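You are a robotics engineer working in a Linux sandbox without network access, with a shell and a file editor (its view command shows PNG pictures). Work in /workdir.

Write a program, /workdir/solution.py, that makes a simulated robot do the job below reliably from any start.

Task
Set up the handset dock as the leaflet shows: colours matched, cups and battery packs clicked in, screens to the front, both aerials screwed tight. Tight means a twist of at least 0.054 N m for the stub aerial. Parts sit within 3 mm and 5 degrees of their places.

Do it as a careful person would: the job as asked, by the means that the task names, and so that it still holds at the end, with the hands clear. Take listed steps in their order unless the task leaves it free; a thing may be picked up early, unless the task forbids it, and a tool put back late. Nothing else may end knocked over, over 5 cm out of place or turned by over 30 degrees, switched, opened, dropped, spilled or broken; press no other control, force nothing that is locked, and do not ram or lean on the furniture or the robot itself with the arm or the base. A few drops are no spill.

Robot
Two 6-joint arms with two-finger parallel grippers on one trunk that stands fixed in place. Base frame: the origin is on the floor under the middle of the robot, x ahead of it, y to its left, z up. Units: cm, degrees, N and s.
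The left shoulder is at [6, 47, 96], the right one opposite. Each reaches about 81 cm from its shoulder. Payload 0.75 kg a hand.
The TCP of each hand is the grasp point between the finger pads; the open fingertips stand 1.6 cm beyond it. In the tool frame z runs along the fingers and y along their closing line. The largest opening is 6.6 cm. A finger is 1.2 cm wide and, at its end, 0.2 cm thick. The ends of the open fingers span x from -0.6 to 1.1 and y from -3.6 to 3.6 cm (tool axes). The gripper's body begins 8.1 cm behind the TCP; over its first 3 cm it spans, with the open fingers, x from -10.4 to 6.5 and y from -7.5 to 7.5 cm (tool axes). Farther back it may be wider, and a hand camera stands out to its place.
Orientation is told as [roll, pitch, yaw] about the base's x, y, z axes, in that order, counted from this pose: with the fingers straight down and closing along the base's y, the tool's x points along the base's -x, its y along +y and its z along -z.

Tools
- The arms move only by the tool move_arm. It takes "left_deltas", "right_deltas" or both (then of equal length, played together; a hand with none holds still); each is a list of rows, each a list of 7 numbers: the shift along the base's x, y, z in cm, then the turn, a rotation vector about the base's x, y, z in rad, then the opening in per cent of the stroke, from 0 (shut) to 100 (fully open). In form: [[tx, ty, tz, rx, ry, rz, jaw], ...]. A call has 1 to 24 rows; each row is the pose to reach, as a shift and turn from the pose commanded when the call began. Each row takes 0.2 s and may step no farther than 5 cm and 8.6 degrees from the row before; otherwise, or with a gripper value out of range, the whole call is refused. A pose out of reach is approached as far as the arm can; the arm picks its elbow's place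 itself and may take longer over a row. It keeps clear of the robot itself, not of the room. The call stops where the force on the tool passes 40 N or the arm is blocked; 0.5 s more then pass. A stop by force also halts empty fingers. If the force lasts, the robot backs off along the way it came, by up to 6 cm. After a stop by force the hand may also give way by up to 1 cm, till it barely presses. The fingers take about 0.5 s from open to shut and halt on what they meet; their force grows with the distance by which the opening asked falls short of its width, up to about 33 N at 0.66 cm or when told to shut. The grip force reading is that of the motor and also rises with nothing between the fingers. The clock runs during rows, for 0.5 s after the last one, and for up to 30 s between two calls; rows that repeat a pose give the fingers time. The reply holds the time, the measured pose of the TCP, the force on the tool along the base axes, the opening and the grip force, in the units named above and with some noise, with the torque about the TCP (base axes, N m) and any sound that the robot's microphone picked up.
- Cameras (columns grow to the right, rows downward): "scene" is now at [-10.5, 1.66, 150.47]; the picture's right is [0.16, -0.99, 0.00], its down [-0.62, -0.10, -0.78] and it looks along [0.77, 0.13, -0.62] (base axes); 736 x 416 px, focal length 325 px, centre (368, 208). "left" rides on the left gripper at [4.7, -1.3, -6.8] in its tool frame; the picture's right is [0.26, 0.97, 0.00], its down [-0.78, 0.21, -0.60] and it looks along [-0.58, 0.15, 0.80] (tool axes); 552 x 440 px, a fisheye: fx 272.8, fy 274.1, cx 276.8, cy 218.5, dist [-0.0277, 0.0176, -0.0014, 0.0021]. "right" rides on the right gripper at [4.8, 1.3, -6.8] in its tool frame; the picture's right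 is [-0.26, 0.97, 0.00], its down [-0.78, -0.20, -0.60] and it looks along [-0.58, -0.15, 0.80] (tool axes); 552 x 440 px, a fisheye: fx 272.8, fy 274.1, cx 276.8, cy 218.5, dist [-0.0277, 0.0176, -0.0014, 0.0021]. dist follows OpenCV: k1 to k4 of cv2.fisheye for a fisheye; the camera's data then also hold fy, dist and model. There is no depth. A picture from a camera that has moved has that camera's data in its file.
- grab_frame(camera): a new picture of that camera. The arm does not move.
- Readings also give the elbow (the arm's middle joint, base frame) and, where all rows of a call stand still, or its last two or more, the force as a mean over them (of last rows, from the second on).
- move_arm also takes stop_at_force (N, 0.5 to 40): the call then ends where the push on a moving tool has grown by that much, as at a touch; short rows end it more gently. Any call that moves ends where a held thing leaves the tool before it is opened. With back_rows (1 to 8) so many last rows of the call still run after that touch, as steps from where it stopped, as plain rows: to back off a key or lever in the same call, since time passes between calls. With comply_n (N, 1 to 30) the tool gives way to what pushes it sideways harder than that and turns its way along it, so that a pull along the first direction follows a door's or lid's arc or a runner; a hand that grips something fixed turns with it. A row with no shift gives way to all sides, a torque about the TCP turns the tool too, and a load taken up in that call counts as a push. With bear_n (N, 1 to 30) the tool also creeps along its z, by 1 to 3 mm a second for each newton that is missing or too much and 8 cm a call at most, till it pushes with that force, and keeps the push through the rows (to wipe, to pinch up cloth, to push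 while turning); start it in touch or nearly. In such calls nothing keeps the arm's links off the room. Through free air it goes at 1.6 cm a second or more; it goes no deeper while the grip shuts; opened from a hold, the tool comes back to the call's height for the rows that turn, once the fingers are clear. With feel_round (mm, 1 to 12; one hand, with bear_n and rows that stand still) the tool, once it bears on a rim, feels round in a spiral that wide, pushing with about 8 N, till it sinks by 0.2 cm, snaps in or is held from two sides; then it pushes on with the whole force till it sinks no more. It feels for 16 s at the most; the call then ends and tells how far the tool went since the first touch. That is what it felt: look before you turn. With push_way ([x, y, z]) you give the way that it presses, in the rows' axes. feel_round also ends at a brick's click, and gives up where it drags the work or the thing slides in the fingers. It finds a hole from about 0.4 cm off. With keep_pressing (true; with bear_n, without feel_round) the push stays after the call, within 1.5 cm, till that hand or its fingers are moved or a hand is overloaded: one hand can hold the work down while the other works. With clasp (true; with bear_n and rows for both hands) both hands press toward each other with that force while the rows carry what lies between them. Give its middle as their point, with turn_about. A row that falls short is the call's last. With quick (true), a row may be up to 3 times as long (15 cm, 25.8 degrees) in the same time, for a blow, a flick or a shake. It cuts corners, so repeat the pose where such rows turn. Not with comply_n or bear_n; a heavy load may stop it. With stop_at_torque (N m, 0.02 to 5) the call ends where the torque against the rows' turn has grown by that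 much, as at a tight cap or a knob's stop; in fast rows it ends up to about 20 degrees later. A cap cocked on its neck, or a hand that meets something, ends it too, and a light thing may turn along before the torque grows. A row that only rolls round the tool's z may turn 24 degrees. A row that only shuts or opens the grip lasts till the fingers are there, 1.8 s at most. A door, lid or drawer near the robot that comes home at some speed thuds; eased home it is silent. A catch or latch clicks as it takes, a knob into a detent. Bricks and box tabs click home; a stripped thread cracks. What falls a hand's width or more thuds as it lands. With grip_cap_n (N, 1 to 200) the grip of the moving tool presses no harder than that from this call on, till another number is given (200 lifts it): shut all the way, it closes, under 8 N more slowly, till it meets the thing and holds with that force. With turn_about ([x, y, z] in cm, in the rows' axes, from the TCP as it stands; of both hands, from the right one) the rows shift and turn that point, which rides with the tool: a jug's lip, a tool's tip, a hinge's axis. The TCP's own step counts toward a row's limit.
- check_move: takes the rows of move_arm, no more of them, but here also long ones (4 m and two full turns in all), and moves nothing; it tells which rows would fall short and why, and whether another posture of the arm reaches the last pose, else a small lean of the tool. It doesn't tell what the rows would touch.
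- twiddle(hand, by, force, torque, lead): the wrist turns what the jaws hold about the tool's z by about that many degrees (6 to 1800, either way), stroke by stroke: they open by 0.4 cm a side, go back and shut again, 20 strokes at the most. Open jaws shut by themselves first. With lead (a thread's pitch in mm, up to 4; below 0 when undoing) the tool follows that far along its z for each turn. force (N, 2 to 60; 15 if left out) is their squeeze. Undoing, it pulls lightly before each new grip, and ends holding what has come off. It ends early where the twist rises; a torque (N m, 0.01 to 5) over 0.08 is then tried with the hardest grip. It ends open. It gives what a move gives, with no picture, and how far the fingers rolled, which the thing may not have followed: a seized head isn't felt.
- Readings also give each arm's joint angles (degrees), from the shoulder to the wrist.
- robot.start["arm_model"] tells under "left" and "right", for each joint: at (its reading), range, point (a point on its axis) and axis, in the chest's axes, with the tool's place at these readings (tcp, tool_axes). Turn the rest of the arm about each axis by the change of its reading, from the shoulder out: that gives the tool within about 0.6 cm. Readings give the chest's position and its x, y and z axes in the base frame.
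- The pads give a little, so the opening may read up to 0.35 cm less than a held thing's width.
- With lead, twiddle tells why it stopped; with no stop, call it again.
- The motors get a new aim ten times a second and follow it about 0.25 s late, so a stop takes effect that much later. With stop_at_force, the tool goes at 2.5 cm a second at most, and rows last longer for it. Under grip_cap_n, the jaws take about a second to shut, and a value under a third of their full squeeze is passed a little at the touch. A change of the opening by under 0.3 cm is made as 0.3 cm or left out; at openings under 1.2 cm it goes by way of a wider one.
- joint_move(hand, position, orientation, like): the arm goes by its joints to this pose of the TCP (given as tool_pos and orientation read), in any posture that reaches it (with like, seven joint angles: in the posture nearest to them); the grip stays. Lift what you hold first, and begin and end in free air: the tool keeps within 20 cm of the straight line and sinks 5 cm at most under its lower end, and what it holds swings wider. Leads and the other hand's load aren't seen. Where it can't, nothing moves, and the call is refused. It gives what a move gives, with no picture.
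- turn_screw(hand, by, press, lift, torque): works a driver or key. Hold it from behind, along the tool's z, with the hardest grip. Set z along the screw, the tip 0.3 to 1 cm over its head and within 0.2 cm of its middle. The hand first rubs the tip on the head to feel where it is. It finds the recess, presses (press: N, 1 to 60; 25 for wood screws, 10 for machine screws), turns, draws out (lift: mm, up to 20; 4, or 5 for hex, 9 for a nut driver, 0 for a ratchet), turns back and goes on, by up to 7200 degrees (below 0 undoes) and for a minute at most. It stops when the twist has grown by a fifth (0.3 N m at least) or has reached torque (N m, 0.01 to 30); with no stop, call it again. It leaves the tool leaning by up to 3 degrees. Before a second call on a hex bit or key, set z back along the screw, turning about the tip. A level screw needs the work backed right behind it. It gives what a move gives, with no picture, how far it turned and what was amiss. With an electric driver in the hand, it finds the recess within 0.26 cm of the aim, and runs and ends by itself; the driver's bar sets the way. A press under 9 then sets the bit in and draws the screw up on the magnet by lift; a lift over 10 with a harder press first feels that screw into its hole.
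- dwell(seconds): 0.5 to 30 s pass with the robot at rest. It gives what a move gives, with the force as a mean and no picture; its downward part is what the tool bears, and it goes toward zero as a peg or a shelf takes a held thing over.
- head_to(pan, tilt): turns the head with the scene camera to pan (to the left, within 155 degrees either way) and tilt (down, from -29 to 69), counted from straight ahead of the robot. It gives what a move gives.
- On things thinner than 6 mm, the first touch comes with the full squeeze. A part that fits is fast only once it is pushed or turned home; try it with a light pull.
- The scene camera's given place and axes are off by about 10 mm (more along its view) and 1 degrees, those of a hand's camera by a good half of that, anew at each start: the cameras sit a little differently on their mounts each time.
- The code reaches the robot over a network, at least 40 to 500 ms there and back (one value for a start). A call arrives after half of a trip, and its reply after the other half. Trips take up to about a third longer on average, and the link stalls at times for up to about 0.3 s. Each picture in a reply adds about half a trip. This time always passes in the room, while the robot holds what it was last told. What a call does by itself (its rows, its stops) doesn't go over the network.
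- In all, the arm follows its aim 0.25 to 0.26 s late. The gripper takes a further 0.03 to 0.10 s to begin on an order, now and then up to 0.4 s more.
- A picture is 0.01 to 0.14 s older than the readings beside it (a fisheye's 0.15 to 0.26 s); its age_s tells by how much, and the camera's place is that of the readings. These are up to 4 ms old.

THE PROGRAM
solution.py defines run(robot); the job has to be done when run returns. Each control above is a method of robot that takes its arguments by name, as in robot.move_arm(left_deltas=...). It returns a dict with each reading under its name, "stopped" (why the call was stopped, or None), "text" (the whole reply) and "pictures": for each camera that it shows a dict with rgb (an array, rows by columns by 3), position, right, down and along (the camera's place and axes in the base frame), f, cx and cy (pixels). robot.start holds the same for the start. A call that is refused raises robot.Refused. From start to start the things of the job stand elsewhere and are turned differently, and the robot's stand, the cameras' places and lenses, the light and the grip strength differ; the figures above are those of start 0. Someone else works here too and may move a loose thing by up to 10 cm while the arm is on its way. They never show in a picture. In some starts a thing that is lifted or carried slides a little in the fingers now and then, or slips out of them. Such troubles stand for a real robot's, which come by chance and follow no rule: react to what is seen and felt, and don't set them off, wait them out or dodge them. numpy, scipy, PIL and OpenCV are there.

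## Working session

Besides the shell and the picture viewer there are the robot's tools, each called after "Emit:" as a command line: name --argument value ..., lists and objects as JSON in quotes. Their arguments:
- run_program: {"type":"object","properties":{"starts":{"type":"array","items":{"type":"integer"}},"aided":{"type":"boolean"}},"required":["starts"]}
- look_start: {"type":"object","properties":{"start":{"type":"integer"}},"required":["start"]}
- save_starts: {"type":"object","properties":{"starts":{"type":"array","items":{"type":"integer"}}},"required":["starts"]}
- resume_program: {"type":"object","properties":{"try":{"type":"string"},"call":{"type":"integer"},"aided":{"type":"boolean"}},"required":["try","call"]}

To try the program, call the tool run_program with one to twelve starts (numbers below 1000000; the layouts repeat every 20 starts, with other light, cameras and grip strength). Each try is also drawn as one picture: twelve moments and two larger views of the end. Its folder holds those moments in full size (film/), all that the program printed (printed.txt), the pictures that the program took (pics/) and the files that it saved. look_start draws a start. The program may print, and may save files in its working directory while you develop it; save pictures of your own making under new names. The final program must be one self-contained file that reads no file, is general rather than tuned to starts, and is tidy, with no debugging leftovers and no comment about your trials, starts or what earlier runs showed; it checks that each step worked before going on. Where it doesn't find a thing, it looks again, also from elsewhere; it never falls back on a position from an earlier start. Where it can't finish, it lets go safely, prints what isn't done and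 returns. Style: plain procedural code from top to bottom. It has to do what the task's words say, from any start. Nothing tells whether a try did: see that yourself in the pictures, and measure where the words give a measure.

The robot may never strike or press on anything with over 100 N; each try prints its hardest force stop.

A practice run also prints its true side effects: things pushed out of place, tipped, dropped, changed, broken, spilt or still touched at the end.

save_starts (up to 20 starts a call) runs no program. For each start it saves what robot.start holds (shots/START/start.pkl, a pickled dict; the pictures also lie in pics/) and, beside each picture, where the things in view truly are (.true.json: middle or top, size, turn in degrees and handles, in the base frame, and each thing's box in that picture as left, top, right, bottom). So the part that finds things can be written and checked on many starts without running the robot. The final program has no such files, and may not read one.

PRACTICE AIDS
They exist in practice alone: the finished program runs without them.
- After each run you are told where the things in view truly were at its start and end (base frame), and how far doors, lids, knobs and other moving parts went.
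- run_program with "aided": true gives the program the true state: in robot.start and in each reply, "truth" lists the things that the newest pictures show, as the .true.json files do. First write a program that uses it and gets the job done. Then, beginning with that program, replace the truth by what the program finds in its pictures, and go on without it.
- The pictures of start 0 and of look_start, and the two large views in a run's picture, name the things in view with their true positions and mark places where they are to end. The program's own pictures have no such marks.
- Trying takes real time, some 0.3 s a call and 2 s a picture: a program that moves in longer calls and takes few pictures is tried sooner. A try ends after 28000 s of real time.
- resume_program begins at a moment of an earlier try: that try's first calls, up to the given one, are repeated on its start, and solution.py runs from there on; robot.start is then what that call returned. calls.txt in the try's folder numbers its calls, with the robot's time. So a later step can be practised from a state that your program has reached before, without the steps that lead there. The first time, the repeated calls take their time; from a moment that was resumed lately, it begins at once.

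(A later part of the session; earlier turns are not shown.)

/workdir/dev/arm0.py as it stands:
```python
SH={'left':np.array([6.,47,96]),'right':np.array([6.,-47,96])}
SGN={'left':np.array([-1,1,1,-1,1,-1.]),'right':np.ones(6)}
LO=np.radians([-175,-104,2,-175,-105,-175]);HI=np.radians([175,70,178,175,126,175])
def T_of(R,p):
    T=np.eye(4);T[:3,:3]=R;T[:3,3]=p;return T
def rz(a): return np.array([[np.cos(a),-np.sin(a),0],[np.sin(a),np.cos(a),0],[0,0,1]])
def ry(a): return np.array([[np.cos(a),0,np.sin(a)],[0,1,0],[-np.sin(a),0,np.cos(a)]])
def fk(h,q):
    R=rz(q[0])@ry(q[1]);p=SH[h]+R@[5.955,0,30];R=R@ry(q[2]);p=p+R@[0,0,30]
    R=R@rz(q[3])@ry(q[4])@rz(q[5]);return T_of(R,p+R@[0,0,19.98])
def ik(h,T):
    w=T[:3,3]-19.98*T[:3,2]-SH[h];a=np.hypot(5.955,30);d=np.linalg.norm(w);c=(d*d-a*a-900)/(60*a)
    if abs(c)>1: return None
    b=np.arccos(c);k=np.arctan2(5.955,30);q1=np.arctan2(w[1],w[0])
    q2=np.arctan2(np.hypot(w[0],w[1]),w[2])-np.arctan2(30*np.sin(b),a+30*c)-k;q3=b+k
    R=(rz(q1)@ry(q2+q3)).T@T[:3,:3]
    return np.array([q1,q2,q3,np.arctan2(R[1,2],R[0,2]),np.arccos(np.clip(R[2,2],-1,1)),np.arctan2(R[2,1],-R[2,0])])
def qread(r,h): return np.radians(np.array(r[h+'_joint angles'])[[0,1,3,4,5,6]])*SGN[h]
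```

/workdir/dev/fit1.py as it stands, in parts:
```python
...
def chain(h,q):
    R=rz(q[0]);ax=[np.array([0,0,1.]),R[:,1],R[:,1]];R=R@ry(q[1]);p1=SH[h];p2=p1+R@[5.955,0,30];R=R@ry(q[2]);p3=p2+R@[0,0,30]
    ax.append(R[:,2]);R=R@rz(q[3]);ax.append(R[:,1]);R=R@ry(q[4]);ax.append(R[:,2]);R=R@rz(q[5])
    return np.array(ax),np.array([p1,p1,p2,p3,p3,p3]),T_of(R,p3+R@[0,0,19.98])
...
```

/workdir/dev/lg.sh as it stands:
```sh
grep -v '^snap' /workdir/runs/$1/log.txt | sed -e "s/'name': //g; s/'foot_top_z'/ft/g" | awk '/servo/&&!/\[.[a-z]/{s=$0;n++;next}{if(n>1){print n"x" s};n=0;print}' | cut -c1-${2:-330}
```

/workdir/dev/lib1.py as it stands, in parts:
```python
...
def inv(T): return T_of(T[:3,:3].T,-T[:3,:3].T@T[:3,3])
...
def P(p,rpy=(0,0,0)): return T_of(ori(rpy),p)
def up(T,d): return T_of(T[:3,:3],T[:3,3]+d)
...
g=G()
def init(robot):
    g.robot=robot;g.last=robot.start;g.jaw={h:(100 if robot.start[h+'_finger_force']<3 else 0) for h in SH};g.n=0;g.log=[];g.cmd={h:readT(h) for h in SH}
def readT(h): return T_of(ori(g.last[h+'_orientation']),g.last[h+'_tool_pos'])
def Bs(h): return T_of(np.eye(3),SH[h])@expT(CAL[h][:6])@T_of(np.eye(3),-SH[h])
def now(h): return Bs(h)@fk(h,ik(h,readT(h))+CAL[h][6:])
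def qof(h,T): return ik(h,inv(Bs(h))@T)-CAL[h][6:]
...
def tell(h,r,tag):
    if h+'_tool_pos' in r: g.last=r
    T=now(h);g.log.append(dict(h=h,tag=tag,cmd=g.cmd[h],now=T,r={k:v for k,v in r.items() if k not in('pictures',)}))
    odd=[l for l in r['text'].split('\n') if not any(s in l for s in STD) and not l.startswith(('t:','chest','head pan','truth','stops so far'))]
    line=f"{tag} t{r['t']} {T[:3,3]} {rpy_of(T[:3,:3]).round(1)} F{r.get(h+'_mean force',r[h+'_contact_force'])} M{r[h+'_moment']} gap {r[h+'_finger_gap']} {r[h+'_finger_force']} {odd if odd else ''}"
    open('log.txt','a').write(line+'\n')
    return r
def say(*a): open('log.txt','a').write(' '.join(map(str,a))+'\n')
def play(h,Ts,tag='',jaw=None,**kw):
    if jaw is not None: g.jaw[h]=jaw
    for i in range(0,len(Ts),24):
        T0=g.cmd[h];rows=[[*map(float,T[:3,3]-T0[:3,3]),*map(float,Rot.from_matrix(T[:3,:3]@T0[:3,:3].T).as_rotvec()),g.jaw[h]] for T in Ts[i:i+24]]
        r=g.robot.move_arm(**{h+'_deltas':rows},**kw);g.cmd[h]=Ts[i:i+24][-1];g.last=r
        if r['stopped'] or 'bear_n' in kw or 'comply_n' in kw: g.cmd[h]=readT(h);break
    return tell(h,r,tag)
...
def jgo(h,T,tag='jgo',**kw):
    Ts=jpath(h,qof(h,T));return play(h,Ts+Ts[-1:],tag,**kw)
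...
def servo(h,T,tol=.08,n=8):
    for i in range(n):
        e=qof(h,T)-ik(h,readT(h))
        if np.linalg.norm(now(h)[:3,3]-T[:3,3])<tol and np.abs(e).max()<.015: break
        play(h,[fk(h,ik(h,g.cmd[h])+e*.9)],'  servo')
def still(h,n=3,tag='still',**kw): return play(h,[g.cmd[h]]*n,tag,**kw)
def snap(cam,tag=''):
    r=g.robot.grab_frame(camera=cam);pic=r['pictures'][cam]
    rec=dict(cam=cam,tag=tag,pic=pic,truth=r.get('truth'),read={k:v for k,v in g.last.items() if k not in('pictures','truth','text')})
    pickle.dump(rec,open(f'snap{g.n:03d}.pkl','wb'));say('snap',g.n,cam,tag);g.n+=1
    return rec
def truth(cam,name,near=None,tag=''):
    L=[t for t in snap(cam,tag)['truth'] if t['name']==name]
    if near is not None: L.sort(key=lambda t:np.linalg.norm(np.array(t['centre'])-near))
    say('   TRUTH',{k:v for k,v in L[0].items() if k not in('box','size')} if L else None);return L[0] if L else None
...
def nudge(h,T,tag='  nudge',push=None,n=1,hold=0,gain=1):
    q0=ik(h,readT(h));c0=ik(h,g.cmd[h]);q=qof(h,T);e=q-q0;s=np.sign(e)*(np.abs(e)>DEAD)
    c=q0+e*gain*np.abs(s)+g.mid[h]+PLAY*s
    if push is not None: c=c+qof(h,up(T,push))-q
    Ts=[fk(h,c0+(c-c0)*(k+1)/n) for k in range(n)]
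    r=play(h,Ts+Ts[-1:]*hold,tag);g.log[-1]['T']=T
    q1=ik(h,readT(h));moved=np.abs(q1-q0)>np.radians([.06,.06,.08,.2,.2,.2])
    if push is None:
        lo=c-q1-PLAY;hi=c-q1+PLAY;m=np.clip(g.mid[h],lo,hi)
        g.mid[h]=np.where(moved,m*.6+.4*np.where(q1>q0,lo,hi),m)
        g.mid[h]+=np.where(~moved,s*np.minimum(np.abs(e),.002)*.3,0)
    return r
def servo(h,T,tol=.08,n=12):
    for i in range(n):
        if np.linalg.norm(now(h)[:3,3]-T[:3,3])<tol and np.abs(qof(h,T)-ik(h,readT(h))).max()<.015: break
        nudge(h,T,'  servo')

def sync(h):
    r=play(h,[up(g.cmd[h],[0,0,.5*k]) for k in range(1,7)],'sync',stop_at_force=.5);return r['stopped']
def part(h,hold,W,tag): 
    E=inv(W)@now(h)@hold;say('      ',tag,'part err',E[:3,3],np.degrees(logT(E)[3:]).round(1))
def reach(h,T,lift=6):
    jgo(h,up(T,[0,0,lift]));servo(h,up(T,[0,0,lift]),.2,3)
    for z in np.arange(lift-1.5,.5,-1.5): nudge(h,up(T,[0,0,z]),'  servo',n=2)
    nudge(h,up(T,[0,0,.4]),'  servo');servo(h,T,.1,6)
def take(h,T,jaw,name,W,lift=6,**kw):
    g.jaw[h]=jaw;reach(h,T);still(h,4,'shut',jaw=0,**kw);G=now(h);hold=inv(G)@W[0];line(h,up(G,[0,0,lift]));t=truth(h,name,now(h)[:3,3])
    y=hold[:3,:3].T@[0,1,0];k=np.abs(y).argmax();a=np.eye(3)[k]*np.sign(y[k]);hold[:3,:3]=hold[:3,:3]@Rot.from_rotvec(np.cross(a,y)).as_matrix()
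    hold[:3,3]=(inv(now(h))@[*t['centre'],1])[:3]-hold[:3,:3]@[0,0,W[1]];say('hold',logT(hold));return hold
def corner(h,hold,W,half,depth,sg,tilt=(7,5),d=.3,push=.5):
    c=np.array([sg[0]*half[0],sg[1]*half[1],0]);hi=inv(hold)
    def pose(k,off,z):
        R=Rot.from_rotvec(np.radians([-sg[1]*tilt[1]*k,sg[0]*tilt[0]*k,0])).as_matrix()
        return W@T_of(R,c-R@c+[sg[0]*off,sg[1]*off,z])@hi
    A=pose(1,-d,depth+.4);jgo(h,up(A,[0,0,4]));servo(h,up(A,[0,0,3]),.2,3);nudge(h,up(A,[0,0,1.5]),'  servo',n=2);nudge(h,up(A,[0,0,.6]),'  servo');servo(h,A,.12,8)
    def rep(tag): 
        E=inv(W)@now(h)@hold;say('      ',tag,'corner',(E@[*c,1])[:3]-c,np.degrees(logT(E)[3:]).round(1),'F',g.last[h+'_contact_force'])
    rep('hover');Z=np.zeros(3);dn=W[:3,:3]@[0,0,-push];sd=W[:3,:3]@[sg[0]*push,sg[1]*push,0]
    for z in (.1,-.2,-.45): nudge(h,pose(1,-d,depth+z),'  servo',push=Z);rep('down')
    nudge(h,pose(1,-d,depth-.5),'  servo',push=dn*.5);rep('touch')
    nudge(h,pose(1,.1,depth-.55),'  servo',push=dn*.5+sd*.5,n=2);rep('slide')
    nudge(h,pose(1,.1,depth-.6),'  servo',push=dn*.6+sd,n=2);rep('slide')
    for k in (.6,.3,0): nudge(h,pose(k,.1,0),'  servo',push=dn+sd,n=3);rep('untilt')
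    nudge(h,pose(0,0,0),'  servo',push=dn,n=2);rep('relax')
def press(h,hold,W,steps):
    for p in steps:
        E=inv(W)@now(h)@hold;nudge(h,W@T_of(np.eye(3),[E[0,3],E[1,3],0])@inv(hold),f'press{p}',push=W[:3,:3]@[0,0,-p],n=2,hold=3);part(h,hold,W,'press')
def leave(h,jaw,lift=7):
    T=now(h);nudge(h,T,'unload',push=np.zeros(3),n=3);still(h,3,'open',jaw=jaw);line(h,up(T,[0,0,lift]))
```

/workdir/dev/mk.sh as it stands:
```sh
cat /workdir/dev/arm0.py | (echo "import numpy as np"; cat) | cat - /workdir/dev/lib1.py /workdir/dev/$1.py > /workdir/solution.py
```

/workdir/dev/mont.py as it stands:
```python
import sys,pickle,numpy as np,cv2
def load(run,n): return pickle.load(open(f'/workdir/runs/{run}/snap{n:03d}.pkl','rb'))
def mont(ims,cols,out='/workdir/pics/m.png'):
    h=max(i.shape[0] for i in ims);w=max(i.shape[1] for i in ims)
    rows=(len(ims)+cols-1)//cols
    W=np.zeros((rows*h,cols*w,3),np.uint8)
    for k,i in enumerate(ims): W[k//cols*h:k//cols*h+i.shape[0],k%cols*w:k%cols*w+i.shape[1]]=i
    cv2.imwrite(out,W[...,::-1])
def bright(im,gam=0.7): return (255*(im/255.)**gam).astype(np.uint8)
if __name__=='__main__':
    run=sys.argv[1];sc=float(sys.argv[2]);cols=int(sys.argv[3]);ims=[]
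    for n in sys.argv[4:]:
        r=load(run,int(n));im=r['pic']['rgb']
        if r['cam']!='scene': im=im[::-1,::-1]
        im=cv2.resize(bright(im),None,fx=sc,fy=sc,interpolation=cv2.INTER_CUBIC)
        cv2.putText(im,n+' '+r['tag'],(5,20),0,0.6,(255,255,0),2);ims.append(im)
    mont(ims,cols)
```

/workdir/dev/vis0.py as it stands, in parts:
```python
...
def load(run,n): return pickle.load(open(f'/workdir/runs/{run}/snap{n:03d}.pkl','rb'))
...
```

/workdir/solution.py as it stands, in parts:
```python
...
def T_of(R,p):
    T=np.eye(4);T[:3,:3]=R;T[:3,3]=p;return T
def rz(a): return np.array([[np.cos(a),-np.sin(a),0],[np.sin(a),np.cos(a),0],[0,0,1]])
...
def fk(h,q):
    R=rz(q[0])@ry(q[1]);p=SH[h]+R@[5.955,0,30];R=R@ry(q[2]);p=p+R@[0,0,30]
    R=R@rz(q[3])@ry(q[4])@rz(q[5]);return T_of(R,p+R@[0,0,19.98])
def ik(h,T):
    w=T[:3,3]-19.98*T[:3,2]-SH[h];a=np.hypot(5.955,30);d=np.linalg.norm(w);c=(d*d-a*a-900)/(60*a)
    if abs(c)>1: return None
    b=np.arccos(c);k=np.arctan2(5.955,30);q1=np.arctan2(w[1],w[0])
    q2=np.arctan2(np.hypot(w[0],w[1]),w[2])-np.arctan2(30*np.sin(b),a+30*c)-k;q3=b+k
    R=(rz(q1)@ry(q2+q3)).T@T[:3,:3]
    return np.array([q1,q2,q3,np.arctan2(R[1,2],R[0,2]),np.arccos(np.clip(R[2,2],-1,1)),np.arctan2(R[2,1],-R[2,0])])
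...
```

```bash
cd /workdir && sh dev/lg.sh 011_start10 | grep -v '^jgo\|^line\|x  servo'
```

```text
sync t0.8 [ 32.52  14.57 105.21] [ 0.8  4.7 -5.4] F[-3.6, 4.7, -2.7] M[0.0, -0.1, 0.02] gap 6.59 0.0 ["stopped in row 1 (left hand): the force on the tool changed by as much as was asked; the commanded pose now lies on the row's line, as far along as the tool got"]
stopped in row 1 (left hand): the force on the tool changed by as much as was asked; the commanded pose now lies on the row's line, as far along as the tool got
sync t1.8 [ 33.33 -11.97 103.04] [-3.1 -2.2  0.2] F[-0.7, -0.6, -0.3] M[-0.04, 0.07, -0.01] gap 6.59 0.0 ["stopped in row 2 (right hand): the force on the tool changed by as much as was asked; the commanded pose now lies on the row's line, as far along as the tool got"]
stopped in row 2 (right hand): the force on the tool changed by as much as was asked; the commanded pose now lies on the row's line, as far along as the tool got
shut t21.0 [34.72 30.92 78.51] [-0.1 -0.4 -3.2] F[5.06, -2.84, -0.84] M[0.05, 0.09, 0.02] gap 4.08 33.0 
   TRUTH {'battery pack', 'centre': [34.1, 31.2, 82.4], 'yaw': -93.0, 'tilt': 1, ft: [81.5, 83.4]}
hold [ 0.12 -0.07  2.86 -0.   -3.13  0.  ]
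       hover corner [-0.32 -0.22  1.38] [-6.9  4.9  0.1] F [-4.1, 1.2, 0.3]
       down corner [-0.38 -0.28  1.01] [-6.9  5.2  0.1] F [-1.6, -0.7, 2.2]
       down corner [-0.35 -0.22  0.55] [-6.8  5.3  0. ] F [1.3, -0.5, 2.2]
       down corner [-0.35 -0.24  0.5 ] [-6.8  5.3  0. ] F [1.2, -0.6, 1.4]
       touch corner [-0.22 -0.27  0.45] [-6.9  5.   0.1] F [1.7, 0.2, 1.7]
       slide corner [0.22 0.   0.18] [-7.2  5.3 -0.4] F [-10.1, -0.2, 7.2]
       slide corner [0.28 0.05 0.21] [-7.   5.2 -0.4] F [0.4, -1.8, 1.9]
       untilt corner [0.83 0.42 0.23] [-4.6  2.6 -0.1] F [5.0, -0.4, 5.3]
       untilt corner [0.88 0.42 0.32] [-2.4  1.  -0.1] F [4.4, 0.2, 6.9]
       untilt corner [0.93 0.44 0.39] [-0.5 -0.7 -0.2] F [3.8, 0.3, 6.4]
       relax corner [0.95 0.41 0.42] [-0.1 -1.5 -0.1] F [9.1, 0.8, 5.1]
   TRUTH {'battery pack', 'centre': [50.6, 37.1, 78.6], 'yaw': -88.0, 'tilt': 0, ft: [77.7, 79.5]}
press1 t46.0 [51.05 36.95 80.05] [-0.1 -1.4  1.9] F[-9.91, 2.04, 16.72] M[-0.03, 0.12, 0.08] gap 4.08 33.3 ['heard: snap']
       press part err [ 1.31  0.3  -0.11] [-0.1 -1.  -0.1]
press1.5 t47.6 [51.6  36.82 80.01] [-0.2 -1.8  1.9] F[-13.46, 2.75, 22.45] M[0.0, 0.12, 0.07] gap 4.08 33.0 
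       press part err [ 1.88  0.15 -0.15] [-0.2 -1.4 -0.1]
press2 t49.2 [52.38 36.66 79.97] [-0.3 -2.5  2. ] F[-13.22, 2.48, 25.63] M[0.06, 0.29, 0.09] gap 4.08 33.0 
       press part err [ 2.69 -0.04 -0.19] [-0.3 -2.1 -0.1]
press2.5 t50.9 [53.25 36.52 79.9 ] [-0.5 -3.   1.8] F[-15.57, 2.69, 28.95] M[0.09, 0.15, 0.1] gap 4.08 33.1 
       press part err [ 3.58 -0.23 -0.26] [-0.5 -2.6 -0.2]
press3 t52.5 [54.27 36.29 79.84] [-0.6 -3.1  1.9] F[-17.56, 3.24, 31.97] M[0.27, 0.13, 0.01] gap 4.1 33.4 
       press part err [ 4.59 -0.49 -0.32] [-0.6 -2.7 -0.1]
press3.5 t54.0 [55.53 36.04 79.94] [-0.5 -3.6  1.9] F[-17.72, 3.13, 34.81] M[0.16, 0.35, 0.03] gap 4.1 33.4 ['stopped in row 5 (left hand): the force on the tool passed its limit at 40 N (the readings are from after the stop); the commanded pose is now the measured one']
       press part err [ 5.87 -0.78 -0.22] [-0.5 -3.2 -0.1]
   TRUTH {'battery pack', 'centre': [55.4, 36.0, 78.2], 'yaw': -88.0, 'tilt': 0, ft: [77.3, 79.1]}
unload t55.4 [55.62 36.17 79.93] [-0.  -3.7  2. ] F[-9.6, 3.3, 1.4] M[-0.07, 0.26, -0.07] gap 4.08 32.8 
open t56.8 [55.74 36.19 79.94] [ 0.  -4.1  2. ] F[-5.57, 2.0, 1.03] M[0.04, 0.09, -0.07] gap 5.29 0.0 
   TRUTH {'battery pack', 'centre': [55.5, 36.2, 78.2], 'yaw': -88.0, 'tilt': 0, ft: [77.3, 79.1]}
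[{'blue handset', 'centre': [54.8, 36.2, 76.9], 'size': [5.2, 13.0, 2.6], 'yaw': -88.0, 'tilt': 0, ft: [75.6, 78.2]}, {'green handset', 'centre': [49.0, 45.0, 76.9], 'size': [5.2, 13.0, 2.6], 'yaw': -92.0, 'tilt': 0, ft: [75.6, 78.2]}, {'yellow handset', 'centre': [49.0, 28.0, 76.9], 'size': [5.2, 13.0, 2.6], 'yaw': -89.0, 'tilt
shut t71.7 [34.62 14.88 78.35] [-0.4 -0.2  4.1] F[1.83, -1.84, -0.18] M[-0.06, -0.18, 0.02] gap 4.1 33.0 
   TRUTH {'battery pack', 'centre': [34.0, 15.2, 81.5], 'yaw': -86.0, 'tilt': 2, ft: [80.5, 82.5]}
hold [ 0.12 -0.03  2.73  0.   -3.14  0.  ]
       hover corner [-0.34 -0.29  1.23] [-7.   5.3 -0.2] F [-7.9, 0.1, 1.1]
       down corner [ 0.04 -0.24  1.2 ] [-6.8  4.4 -0.1] F [2.3, 0.3, 1.9]
       down corner [ 0.03 -0.21  0.88] [-6.8  4.3 -0. ] F [2.6, 0.8, 1.3]
       down corner [-0.07 -0.23  0.65] [-6.8  4.4 -0. ] F [1.9, 0.5, 2.5]
       touch corner [-0.12 -0.22  0.4 ] [-6.8  4.5 -0. ] F [-5.7, 0.0, 5.0]
       slide corner [ 0.47 -0.02  0.24] [-7.2  4.8 -0.3] F [-9.3, 0.0, 3.6]
       slide corner [0.55 0.   0.24] [-7.2  4.7 -0.3] F [-4.7, -1.8, 0.6]
       untilt corner [1.12 0.46 0.3 ] [-4.5  1.8 -0.4] F [5.6, 1.2, 5.0]
       untilt corner [1.13 0.44 0.37] [-2.6  0.1 -0.4] F [6.5, -0.2, 4.7]
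       untilt corner [1.14 0.46 0.43] [-0.4 -1.3 -0.4] F [4.3, -0.5, 5.4]
       relax corner [0.87 0.23 0.49] [-0.2 -2.  -0.4] F [9.4, 2.3, 2.9]
   TRUTH {'battery pack', 'centre': [50.5, 45.2, 78.6], 'yaw': -93.0, 'tilt': 0, ft: [77.7, 79.5]}
unload t95.1 [50.64 45.19 80.43] [-0.2 -2.5 -2.6] F[3.5, -0.1, -0.4] M[0.12, 0.19, 0.03] gap 4.08 33.2 
open t96.5 [50.82 45.11 80.47] [-0.3 -3.  -2.9] F[3.9, -0.54, -0.77] M[0.04, 0.09, 0.07] gap 5.29 0.0 
   TRUTH {'battery pack', 'centre': [50.6, 45.2, 78.6], 'yaw': -93.0, 'tilt': 0, ft: [77.7, 79.5]}
[{'blue handset', 'centre': [54.8, 36.2, 76.9], 'size': [5.2, 13.0, 2.6], 'yaw': -88.0, 'tilt': 0, ft: [75.6, 78.2]}, {'green handset', 'centre': [49.9, 45.2, 76.9], 'size': [5.2, 13.0, 2.6], 'yaw': -93.0, 'tilt': 0, ft: [75.6, 78.2]}, {'yellow handset', 'centre': [49.0, 28.0, 76.9], 'size': [5.2, 13.0, 2.6], 'yaw': -89.0, 'tilt
shut t110.1 [46.91 44.99 78.15] [ 0.1 -0.1 -2.1] F[-0.48, 0.43, 2.82] M[-0.05, -0.06, -0.07] gap 5.13 33.3 
   TRUTH {'battery pack', 'centre': [50.0, 44.9, 84.9], 'yaw': -91.0, 'tilt': 2, ft: [83.9, 85.9]}
   TRUTH {'battery pack', 'centre': [44.1, 41.7, 88.4], 'yaw': -90.0, 'tilt': 30, ft: [86.5, 90.3]}
   TRUTH {'battery pack', 'centre': [43.8, 41.7, 88.5], 'yaw': -91.0, 'tilt': 60, ft: [86.2, 90.8]}
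   TRUTH {'battery pack', 'centre': [43.8, 41.8, 88.3], 'yaw': -91.0, 'tilt': 74, ft: [86.1, 90.6]}
   TRUTH {'battery pack', 'centre': [43.8, 41.8, 88.3], 'yaw': -137.0, 'tilt': 89, ft: [86.1, 90.4]}
   TRUTH {'battery pack', 'centre': [43.9, 41.4, 88.1], 'yaw': 92.0, 'tilt': 104, ft: [85.8, 90.5]}
shut t135.3 [ 44.55 -24.51  79.9 ] [  0.3   0.2 -87.9] F[5.17, 3.18, -0.91] M[-0.1, 0.08, 0.06] gap 0.43 33.3 
   TRUTH {'yellow cup', 'centre': [42.8, -24.5, 89.1], 'yaw': -88.0, 'tilt': 1, ft: [87.0, 91.2]}
hold [ 0.03 -1.54  4.34  2.22  2.22  0.  ]
```

```bash
cd /workdir
tail -22 runs/011_start10/log.txt | cut -c1-150; python3 - <<'E'
import pickle,glob
for f in sorted(glob.glob('/workdir/runs/011_start10/snap*.pkl')):
    print([t['centre'] for t in pickle.load(open(f,'rb'))['truth'] if t['name']=='yellow cup'],end=' ')
E
cat > /tmp/s.py <<'E'
import sys;sys.path.insert(0,'/workdir/dev')
from fit1 import *
np.set_printoptions(suppress=True,linewidth=200,precision=2)
def ori(rpy): return Rot.from_euler('xyz',rpy,degrees=True).as_matrix()@np.diag([-1.,1,-1])
def jac(h,q):
    ax,pt,T=chain(h,q);return np.c_[np.cross(ax,T[:3,3]-pt)/100,ax].T
for run in('010_start10',):
 for lam in (0,.03,.1,.3,1):
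    L=[e for e in pickle.load(open(f'runs/{run}/log.pkl','rb'))]
    X=[];Zz=[];Y=[]
    for a,b in zip(L,L[1:]):
        if 'T' not in a or 'T' not in b: continue
        h=a['h'];qq=[ik(h,T_of(ori(e['r'][h+'_orientation']),e['r'][h+'_tool_pos'])) for e in(a,b)];cc=[ik(h,e['cmd']) for e in(a,b)]
        J=jac(h,qq[0]);J[3:]*=lam;Ji=np.linalg.pinv(J.T)[:3]
        X.append(-Ji*(cc[1]-qq[1]-cc[0]+qq[0]));Zz.append(-Ji*(cc[1]-cc[0]));Y.append(np.subtract(b['r'][h+'_contact_force'],a['r'][h+'_contact_force']))
    X=np.vstack(X)[:,:3];Zz=np.vstack(Zz)[:,:3];Y=np.concatenate(Y)
    k=np.linalg.solve(Zz.T@X,Zz.T@Y);k2=np.linalg.lstsq(X,Y,rcond=None)[0];print(lam,k,(Y-X@k).std(),k2,(Y-X@k2).std(),Y.std())
E
python3 /tmp/s.py
```

```text
snap 11 left 
   TRUTH {'name': 'battery pack', 'centre': [43.8, 41.8, 88.3], 'yaw': -137.0, 'tilt': 89, 'foot_top_z': [86.1, 90.4]}
jgo t120.3 [40.18 42.09 88.39] [104.1   1.8  -1.4] F[-6.0, 3.1, 2.8] M[-0.18, 0.22, 0.01] gap 5.13 33.2 
snap 12 left 
   TRUTH {'name': 'battery pack', 'centre': [43.9, 41.4, 88.1], 'yaw': 92.0, 'tilt': 104, 'foot_top_z': [85.8, 90.5]}
jgo t123.9 [ 44.27 -24.7   85.95] [ -0.3  -1.4 -87.9] F[-5.7, -3.8, -0.3] M[0.01, 0.12, 0.07] gap 5.59 0.1 
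  servo t124.7 [ 44.36 -24.66  85.4 ] [ -0.5  -1.5 -88.1] F[-6.0, -3.2, 1.0] M[-0.06, 0.05, 0.06] gap 5.59 0.0 
  servo t125.5 [ 44.52 -24.24  85.73] [  0.1  -0.3 -87.9] F[7.3, 4.5, -1.2] M[-0.05, 0.05, -0.07] gap 5.59 0.1 
  servo t126.3 [ 44.35 -24.62  85.76] [ -0.1  -0.1 -88.3] F[6.5, 4.6, -1.3] M[-0.07, 0.01, -0.08] gap 5.59 0.1 
  servo t127.4 [ 44.36 -24.62  84.33] [ -0.5  -0.1 -87.7] F[0.2, -0.6, 2.6] M[-0.07, 0.08, -0.06] gap 5.59 0.1 
  servo t128.4 [ 44.67 -24.5   82.76] [  0.1   0.  -87.8] F[1.3, -0.2, 1.7] M[-0.01, 0.11, 0.05] gap 5.59 0.0 
  servo t129.4 [ 44.29 -24.59  81.21] [  0.2  -0.1 -88.3] F[0.6, -0.6, 2.7] M[-0.04, 0.11, 0.04] gap 5.59 0.0 
  servo t130.2 [ 44.18 -24.59  79.87] [ -0.6  -0.3 -88. ] F[-5.9, -3.0, 1.4] M[-0.1, 0.04, -0.02] gap 5.59 0.1 
  servo t131.1 [ 44.54 -24.64  79.68] [ -0.3   0.2 -88.4] F[-6.9, -2.4, 1.8] M[-0.07, 0.07, -0.07] gap 5.59 0.0 
  servo t131.9 [ 44.59 -24.52  79.71] [  0.2  -0.2 -87.6] F[-0.4, 0.1, -3.9] M[0.04, -0.04, 0.0] gap 5.59 0.1 
  servo t132.7 [ 44.52 -24.36  79.81] [ -0.    0.1 -87.8] F[4.4, 1.6, -4.2] M[-0.06, 0.04, 0.02] gap 5.59 0.1 
  servo t133.5 [ 44.55 -24.47  79.86] [  0.2   0.3 -88. ] F[4.8, 3.5, -3.3] M[0.06, -0.09, -0.02] gap 5.59 0.1 
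shut t135.3 [ 44.55 -24.51  79.9 ] [  0.3   0.2 -87.9] F[5.17, 3.18, -0.91] M[-0.1, 0.08, 0.06] gap 0.43 33.3 
line t137.9 [ 44.36 -24.49  91.32] [ -0.6   0.2 -87.9] F[0.5, 1.4, -5.4] M[0.02, -0.14, -0.08] gap 0.43 32.9 
snap 13 right 
   TRUTH {'name': 'yellow cup', 'centre': [42.8, -24.5, 89.1], 'yaw': -88.0, 'tilt': 1, 'foot_top_z': [87.0, 91.2]}
hold [ 0.03 -1.54  4.34  2.22  2.22  0.  ]
[[44.5, -24.5, 77.7]] [[44.5, -24.5, 77.7]] [[44.5, -24.5, 77.7]] [[44.5, -24.5, 77.7]] [[44.5, -24.5, 77.7]] [[44.5, -24.5, 77.7]] [[44.5, -24.5, 77.7]] [[44.5, -24.5, 77.7]] [[44.5, -24.5, 77.7]] [[44.5, -24.5, 77.7]] [[44.5, -24.5, 77.7]] [[44.5, -24.5, 77.7]] [[44.5, -24.5, 77.7]] [[42.8, -24.5, 89.1]] 0 [ 49.39  89.66 371.15] 4.261207913265162 [ 36.75  99.07 242.79] 3.7681712210860185 6.51925732240286
0.03 [ 45.    45.73 126.89] 4.400878128647508 [40.57 66.92 67.18] 3.6634069846286152 6.51925732240286
0.1 [ 45.    45.73 126.89] 4.400878128647512 [40.57 66.92 67.18] 3.6634069846286157 6.51925732240286
0.3 [ 45.    45.73 126.89] 4.400878128647512 [40.57 66.92 67.18] 3.6634069846286152 6.51925732240286
1 [ 45.    45.73 126.89] 4.400878128647514 [40.57 66.92 67.18] 3.6634069846286166 6.51925732240286
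```

```bash
cd /workdir && python3 dev/mont.py 005_start4 1.2 3 12 13 14 15 16 17 18 19 20; python3 - <<'E'
import pickle
for n in range(12,28):
    r=pickle.load(open(f'/workdir/runs/005_start4/snap{n:03d}.pkl','rb'));d=r['read'];print(n,r['cam'],r['tag'],[(d[h+'_tool_pos'],d[h+'_orientation'],d[h+'_finger_gap']) for h in('left','right')])
E
```

```text
12 right side [([37.48, 10.59, 91.89], [1.2, 0.1, 0.7], 6.55), ([37.74, -19.28, 105.02], [4.7, -74.4, 34.8], 6.59)]
13 left  [([37.48, 10.59, 91.89], [1.2, 0.1, 0.7], 6.55), ([37.74, -19.28, 105.02], [4.7, -74.4, 34.8], 6.59)]
14 right yaw-90 [([38.06, 9.87, 92.01], [-2.3, 0.4, -89.9], 6.55), ([37.74, -19.26, 104.97], [3.8, -74.3, 35.9], 6.59)]
15 left  [([38.06, 9.87, 92.01], [-2.3, 0.4, -89.9], 6.55), ([37.74, -19.26, 104.97], [3.8, -74.3, 35.9], 6.59)]
16 right yaw90 [([37.82, 9.98, 91.78], [0.2, -2.9, 90.0], 6.55), ([37.73, -19.27, 104.96], [3.8, -74.3, 35.9], 6.59)]
17 left  [([37.82, 9.98, 91.78], [0.2, -2.9, 90.0], 6.55), ([37.73, -19.27, 104.96], [3.8, -74.3, 35.9], 6.59)]
18 right yaw45 [([37.88, 9.52, 91.84], [0.6, 1.4, 45.3], 6.55), ([37.73, -19.27, 104.96], [3.8, -74.3, 35.9], 6.59)]
19 left  [([37.88, 9.52, 91.84], [0.6, 1.4, 45.3], 6.55), ([37.73, -19.27, 104.96], [3.8, -74.3, 35.9], 6.59)]
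20 right yaw45 shut [([37.88, 9.52, 91.84], [0.6, 1.4, 45.3], 0.0), ([37.73, -19.27, 104.96], [3.8, -74.3, 35.9], 6.59)]
21 right shut [([37.85, 9.98, 91.91], [-0.2, 1.9, -0.2], 0.0), ([37.73, -19.27, 104.96], [3.8, -74.3, 35.9], 6.59)]
22 scene 0 55 [([35.56, 34.53, 105.75], [-1.4, -0.4, -0.1], 6.59), ([37.18, -20.96, 103.69], [10.7, -65.4, 25.7], 6.59)]
23 scene 30 55 [([35.56, 34.53, 105.75], [-1.4, -0.4, -0.1], 6.59), ([37.18, -20.96, 103.69], [10.7, -65.4, 25.7], 6.59)]
24 scene -30 55 [([35.56, 34.54, 105.75], [-1.4, -0.4, -0.1], 6.59), ([37.18, -20.96, 103.69], [10.7, -65.4, 25.7], 6.59)]
25 scene 0 69 [([35.56, 34.54, 105.75], [-1.4, -0.4, -0.1], 6.59), ([37.18, -20.99, 103.71], [10.7, -65.4, 25.7], 6.59)]
26 scene 0 35 [([35.56, 34.54, 105.75], [-1.4, -0.4, -0.1], 6.59), ([37.18, -20.99, 103.71], [10.7, -65.4, 25.7], 6.59)]
27 left plat [([24.59, 16.22, 95.46], [1.0, 19.4, 0.3], 6.59), ([37.18, -20.99, 103.71], [10.7, -65.4, 25.7], 6.59)]
```

View /workdir/pics/m.png

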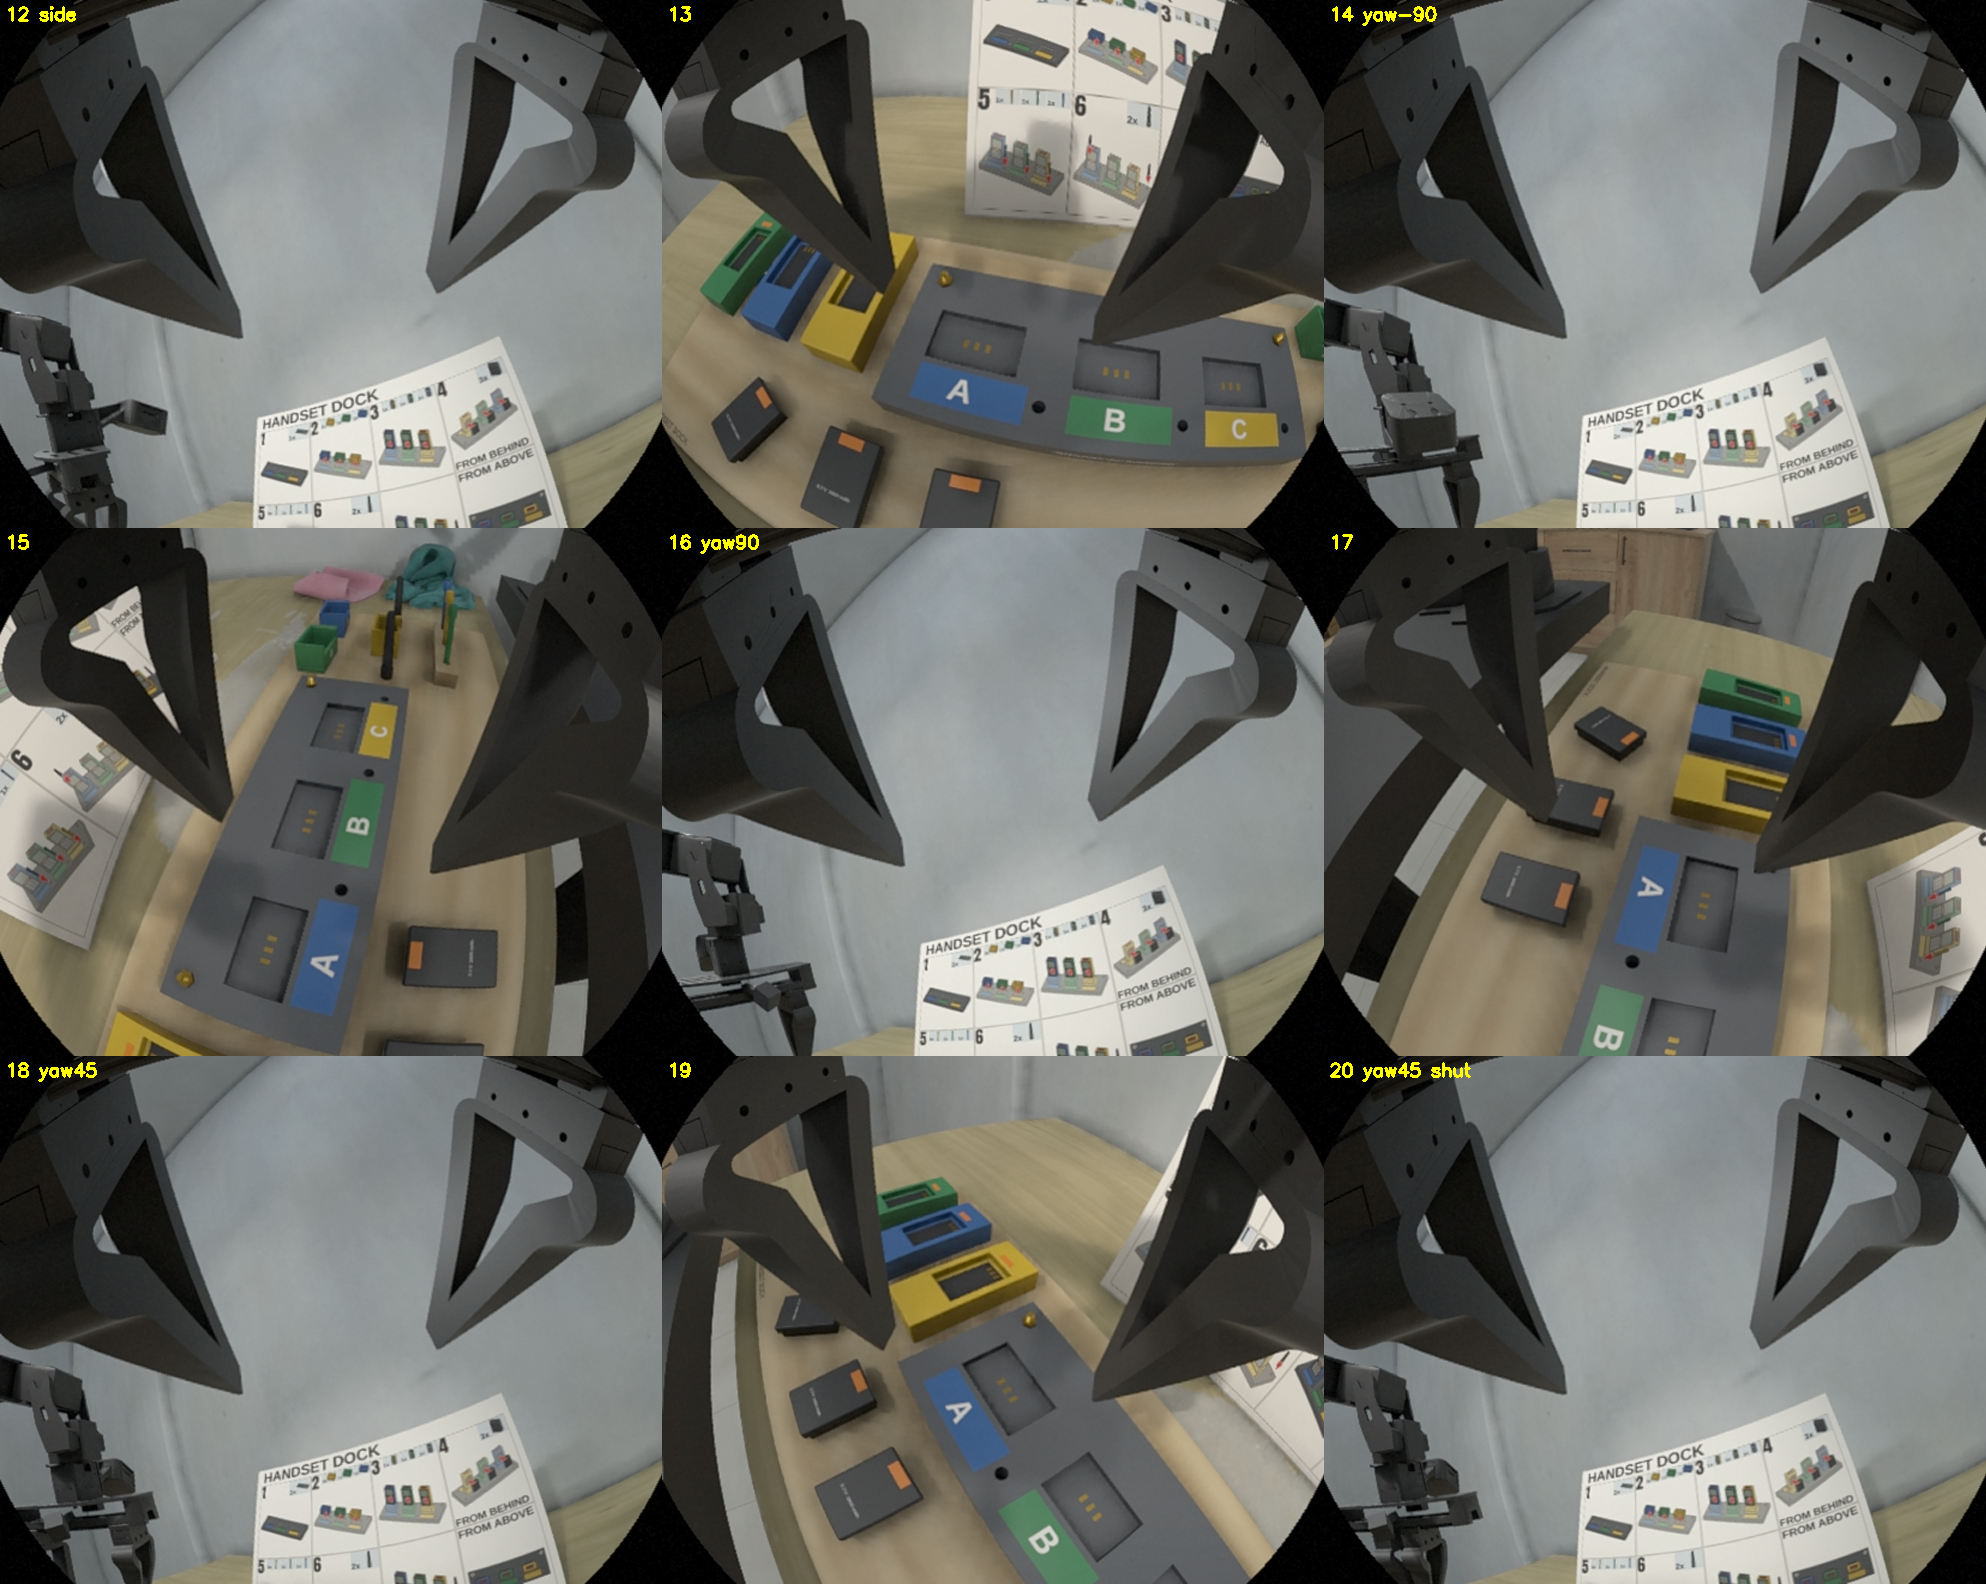

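```bash
cd /workdir && python3 - <<'E'
s=open('dev/lib1.py').read()
s=s.replace("if push is not None: c=c+qof(h,up(T,push))-q","if push is not None: c=c+jac(h,q0)[:3].T@push/KJ")
s=s.replace("def sync(h):\n    r=play(h,[up(g.cmd[h],[0,0,.5*k]) for k in range(1,7)],'sync',stop_at_force=.5);return r['stopped']","""KJ=np.array([45,230,227,10.4,37,10.4])
def jac(h,q):
    T=fk(h,q);D=[fk(h,q+e*1e-5) for e in np.eye(6)]
    return np.array([np.r_[(d[:3,3]-T[:3,3])/100,Rot.from_matrix(d[:3,:3]@T[:3,:3].T).as_rotvec()] for d in D]).T/1e-5
def sync(h,p):
    g.cmd[h]=P(p);tell(h,g.robot.joint_move(hand=h,position=list(p),orientation=[0,0,0]),'sync');say(np.degrees(ik(h,g.cmd[h])-ik(h,readT(h))))
def aim(h,pos,tgt,roll=0):
    z=np.subtract(tgt,pos);z=z/np.linalg.norm(z);y=np.array([0,0,1.]);x=np.cross(-y,z);x/=np.linalg.norm(x);C=T_of(np.c_[x,np.cross(z,x),z]@rz(np.radians(roll)),pos)
    M={'left':T_of(Rot.from_rotvec([-0.5441,-0.4184,1.2642]).as_matrix(),[4.664,-1.248,-6.832]),'right':T_of(Rot.from_rotvec([-0.4484,-0.5823,1.7593]).as_matrix(),[4.666,1.298,-6.798])}[h]
    return C@inv(M)""")
s=s.replace("d=.3,push=.5):","d=.3,push=4):").replace("sd=W[:3,:3]@[sg[0]*push,sg[1]*push,0]","sd=W[:3,:3]@[sg[0]*push,sg[1]*push,0]*.5")
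s=s.replace("E=inv(W)@now(h)@hold;nudge(h,W@T_of(np.eye(3),[E[0,3],E[1,3],0])@inv(hold),f'press{p}',push=W[:3,:3]@[0,0,-p],n=2,hold=3);part(h,hold,W,'press')","r=nudge(h,W@inv(hold),f'press{p}',push=W[:3,:3]@[0,0,-p],n=2,hold=3);part(h,hold,W,'press')\n        if 'snap' in r['text']: break")
open('dev/lib1.py','w').write(s)
E
cat > dev/x5.py <<'E'
def Z(d,p): return T_of(rz(np.radians(d)),p)
def RX(d): return Rot.from_euler('x',d,degrees=True).as_matrix()
def turn(T,p,a): return T_of(np.eye(3),p)@Z(a,[0,0,0])@T_of(np.eye(3),-np.array(p))@T
def run(robot):
    init(robot)
    sync('left',[32,30,104]);sync('right',[32,-30,104])
    jgo('left',P([36,16,98]));jgo('right',P([34,-8,112],[55,0,0])@Z(90,[0,0,0])@Z(180,[0,0,0]))
    jgo('right',T_of(RX(100)@ori([0,0,90]),[33,-2,109]))
    for y in (0,45,90,-90): jgo('left',P([36,16,98],[0,0,y]));snap('right',f'yaw{y}')
    jgo('left',P([32,38,104]));jgo('right',P([34,-20,104],[0,0,0]))
    for p,o in(([26,-12,100],[0,5,0]),([30,-30,100],[0,10,20]),([40,-20,100],[0,-60,25]),([45,-40,100],[0,-50,50])): jgo('right',P(p,o));snap('right','env')
    h='right';jgo(h,P([45,-29,100],[0,0,90]))
    t=truth(h,'blue cup');c=np.array(t['centre']);R=rz(np.radians(t['yaw']+90))@RX(40)@ori([0,0,90]);T=T_of(R,c+[0,0,-.2]-R@[.2,0,1.])
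    jgo(h,up(T,[0,0,8]));truth(h,'blue cup')
    hold=take(h,T,85,'blue cup',(Z(t['yaw']+90,c-[0,0,2.1]),2.1),14)
    W=Z(0,[46.5,7,75.6+2.22]);jgo(h,up(W@inv(hold),[0,-5,14]));corner(h,hold,W,(1.9,3.1),.7,(1,1));truth(h,'blue cup')
    press(h,hold,W,(6,10,14,18,22,26,30));truth(h,'blue cup');leave(h,85,12);truth(h,'blue cup')
    pickle.dump(g.log,open('log.pkl','wb'))
    # stylus
    jgo(h,P([36,-19,98]));R=rz(np.radians(45))@ori([0,-30,0]);jgo(h,T_of(R,[36,-19,95]));t=truth(h,'green stylus');c=np.array(t['centre'])
    hold=take(h,T_of(R,c+[0,0,4.2]-R@[.2,0,1.]),40,'green stylus',(Z(45,c-[0,0,5]),5),7)
    W=Z(45,[46.5-3.6,-8,78.52]);T=W@inv(hold);reach(h,up(T,[0,0,.4]),5);truth(h,'green stylus')
    for z in (.1,-.2,-.5,-1,-1.5,-2,-2.5,-3): nudge(h,up(T,[0,0,z]),'sty',push=np.zeros(3));part(h,hold,W,z)
    for f in (4,8,14): nudge(h,up(T,[0,0,-2.5]),'sty',push=np.array([0,0,-f]),hold=3);part(h,hold,W,f)
    truth(h,'green stylus');leave(h,40);truth(h,'green stylus')
    # aerial
    R=rz(np.radians(40))@ori([0,-20,0]);jgo(h,T_of(R,[43.5,-16.5,96]));t=truth(h,'stub aerial',np.array([43.5,-16.5,80]));c=np.array(t['centre'])
    hold=take(h,T_of(R,c+[0,0,3.2]-R@[.2,0,1.]),40,'stub aerial',(Z(40,c-[0,0,4.6]),4.6),8)
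    W=Z(85,[50.92,-8.8,78.52+1.05]);T=W@inv(hold);reach(h,up(T,[0,0,.4]),4);truth(h,'stub aerial',W[:3,3])
    for z in (.1,-.2,-.5,-.8): nudge(h,up(T,[0,0,z]),'aer',push=np.zeros(3));part(h,hold,W,z)
    truth(h,'stub aerial',W[:3,3]);pickle.dump(g.log,open('log.pkl','wb'))
    for k in range(16):
        z=now(h)[2,3]-T[2,3];A=up(T,[0,0,z])
        for a in (30,60,90): nudge(h,turn(A,W[:3,3],-a),'turn',push=np.array([0,0,-2.]),n=5)
        nudge(h,turn(up(T,[0,0,now(h)[2,3]-T[2,3]]),W[:3,3],-90),'  servo',push=np.zeros(3));still(h,3,'open',jaw=38);truth(h,'stub aerial',W[:3,3])
        A=up(T,[0,0,-.5])
        for a in (60,30,0): nudge(h,turn(A,W[:3,3],-a),'  servo',n=5)
        servo(h,A,.15,3);still(h,5,'shut',jaw=0,grip_cap_n=8 if k<12 else 16)
    pickle.dump(g.log,open('log.pkl','wb'))
E
sh dev/mk.sh x5; cat > /tmp/dry.py <<'E'
import runpy,numpy as np,pickle,json,os
os.chdir('/tmp');S=runpy.run_path('/workdir/solution.py');st=pickle.load(open('/workdir/shots/10/start.pkl','rb'));tr=json.load(open('/workdir/shots/10/pics/000_scene.true.json'))['things']
from scipy.spatial.transform import Rotation as Rot
class R:
    start=st;r=dict(st);r.update(text='',stopped=None,t=0);T={h:S['T_of'](S['ori'](st[h+'_orientation']),st[h+'_tool_pos']) for h in('left','right')}
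    def out(s,h):
        q=S['ik'](h,s.T[h]);assert q is not None and (q>S['LO']).all() and (q<S['HI']).all() and q[4]>.15 and q[2]>.35,(h,np.degrees(q),s.T[h])
        s.r=dict(s.r);s.r[h+'_tool_pos']=list(s.T[h][:3,3]);s.r[h+'_orientation']=list(S['rpy_of'](s.T[h][:3,:3]));return s.r
    def move_arm(s,**k):
        h='left' if 'left_deltas' in k else 'right';rows=np.array(k[h+'_deltas']);T=s.T[h];prev=np.zeros(7)
        for w in rows:
            assert np.linalg.norm(w[:3]-prev[:3])<5 and (Rot.from_rotvec(w[3:6])*Rot.from_rotvec(prev[3:6]).inv()).magnitude()<.15,(w,prev);prev=w
            s.T[h]=S['T_of'](Rot.from_rotvec(w[3:6]).as_matrix()@T[:3,:3],T[:3,3]+w[:3]);s.out(h)
        return s.r
    def joint_move(s,hand,position,orientation): s.T[hand]=S['P'](position,orientation);return s.out(hand)
    def grab_frame(s,camera): return dict(pictures={camera:None},truth=tr)
S['run'](R());print('dry ok')
E
python3 /tmp/dry.py 2>&1 | tail -20
```

```text
Traceback (most recent call last):
  File "/tmp/dry.py", line 17, in <module>
    S['run'](R());print('dry ok')
    ~~~~~~~~^^^^^
  File "/workdir/solution.py", line 159, in run
    W=Z(0,[46.5,7,75.6+2.22]);jgo(h,up(W@inv(hold),[0,-5,14]));corner(h,hold,W,(1.9,3.1),.7,(1,1));truth(h,'blue cup')
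                              ~~~^^^^^^^^^^^^^^^^^^^^^^^^^^^^^
  File "/workdir/solution.py", line 63, in jgo
    Ts=jpath(h,qof(h,T));return play(h,Ts+Ts[-1:],tag,**kw)
               ~~~^^^^^
  File "/workdir/solution.py", line 39, in qof
    def qof(h,T): return ik(h,inv(Bs(h))@T)-CAL[h][6:]
                         ~~~~~~~~~~~~~~~~~~^~~~~~~~~~~
TypeError: unsupported operand type(s) for -: 'NoneType' and 'float'
```

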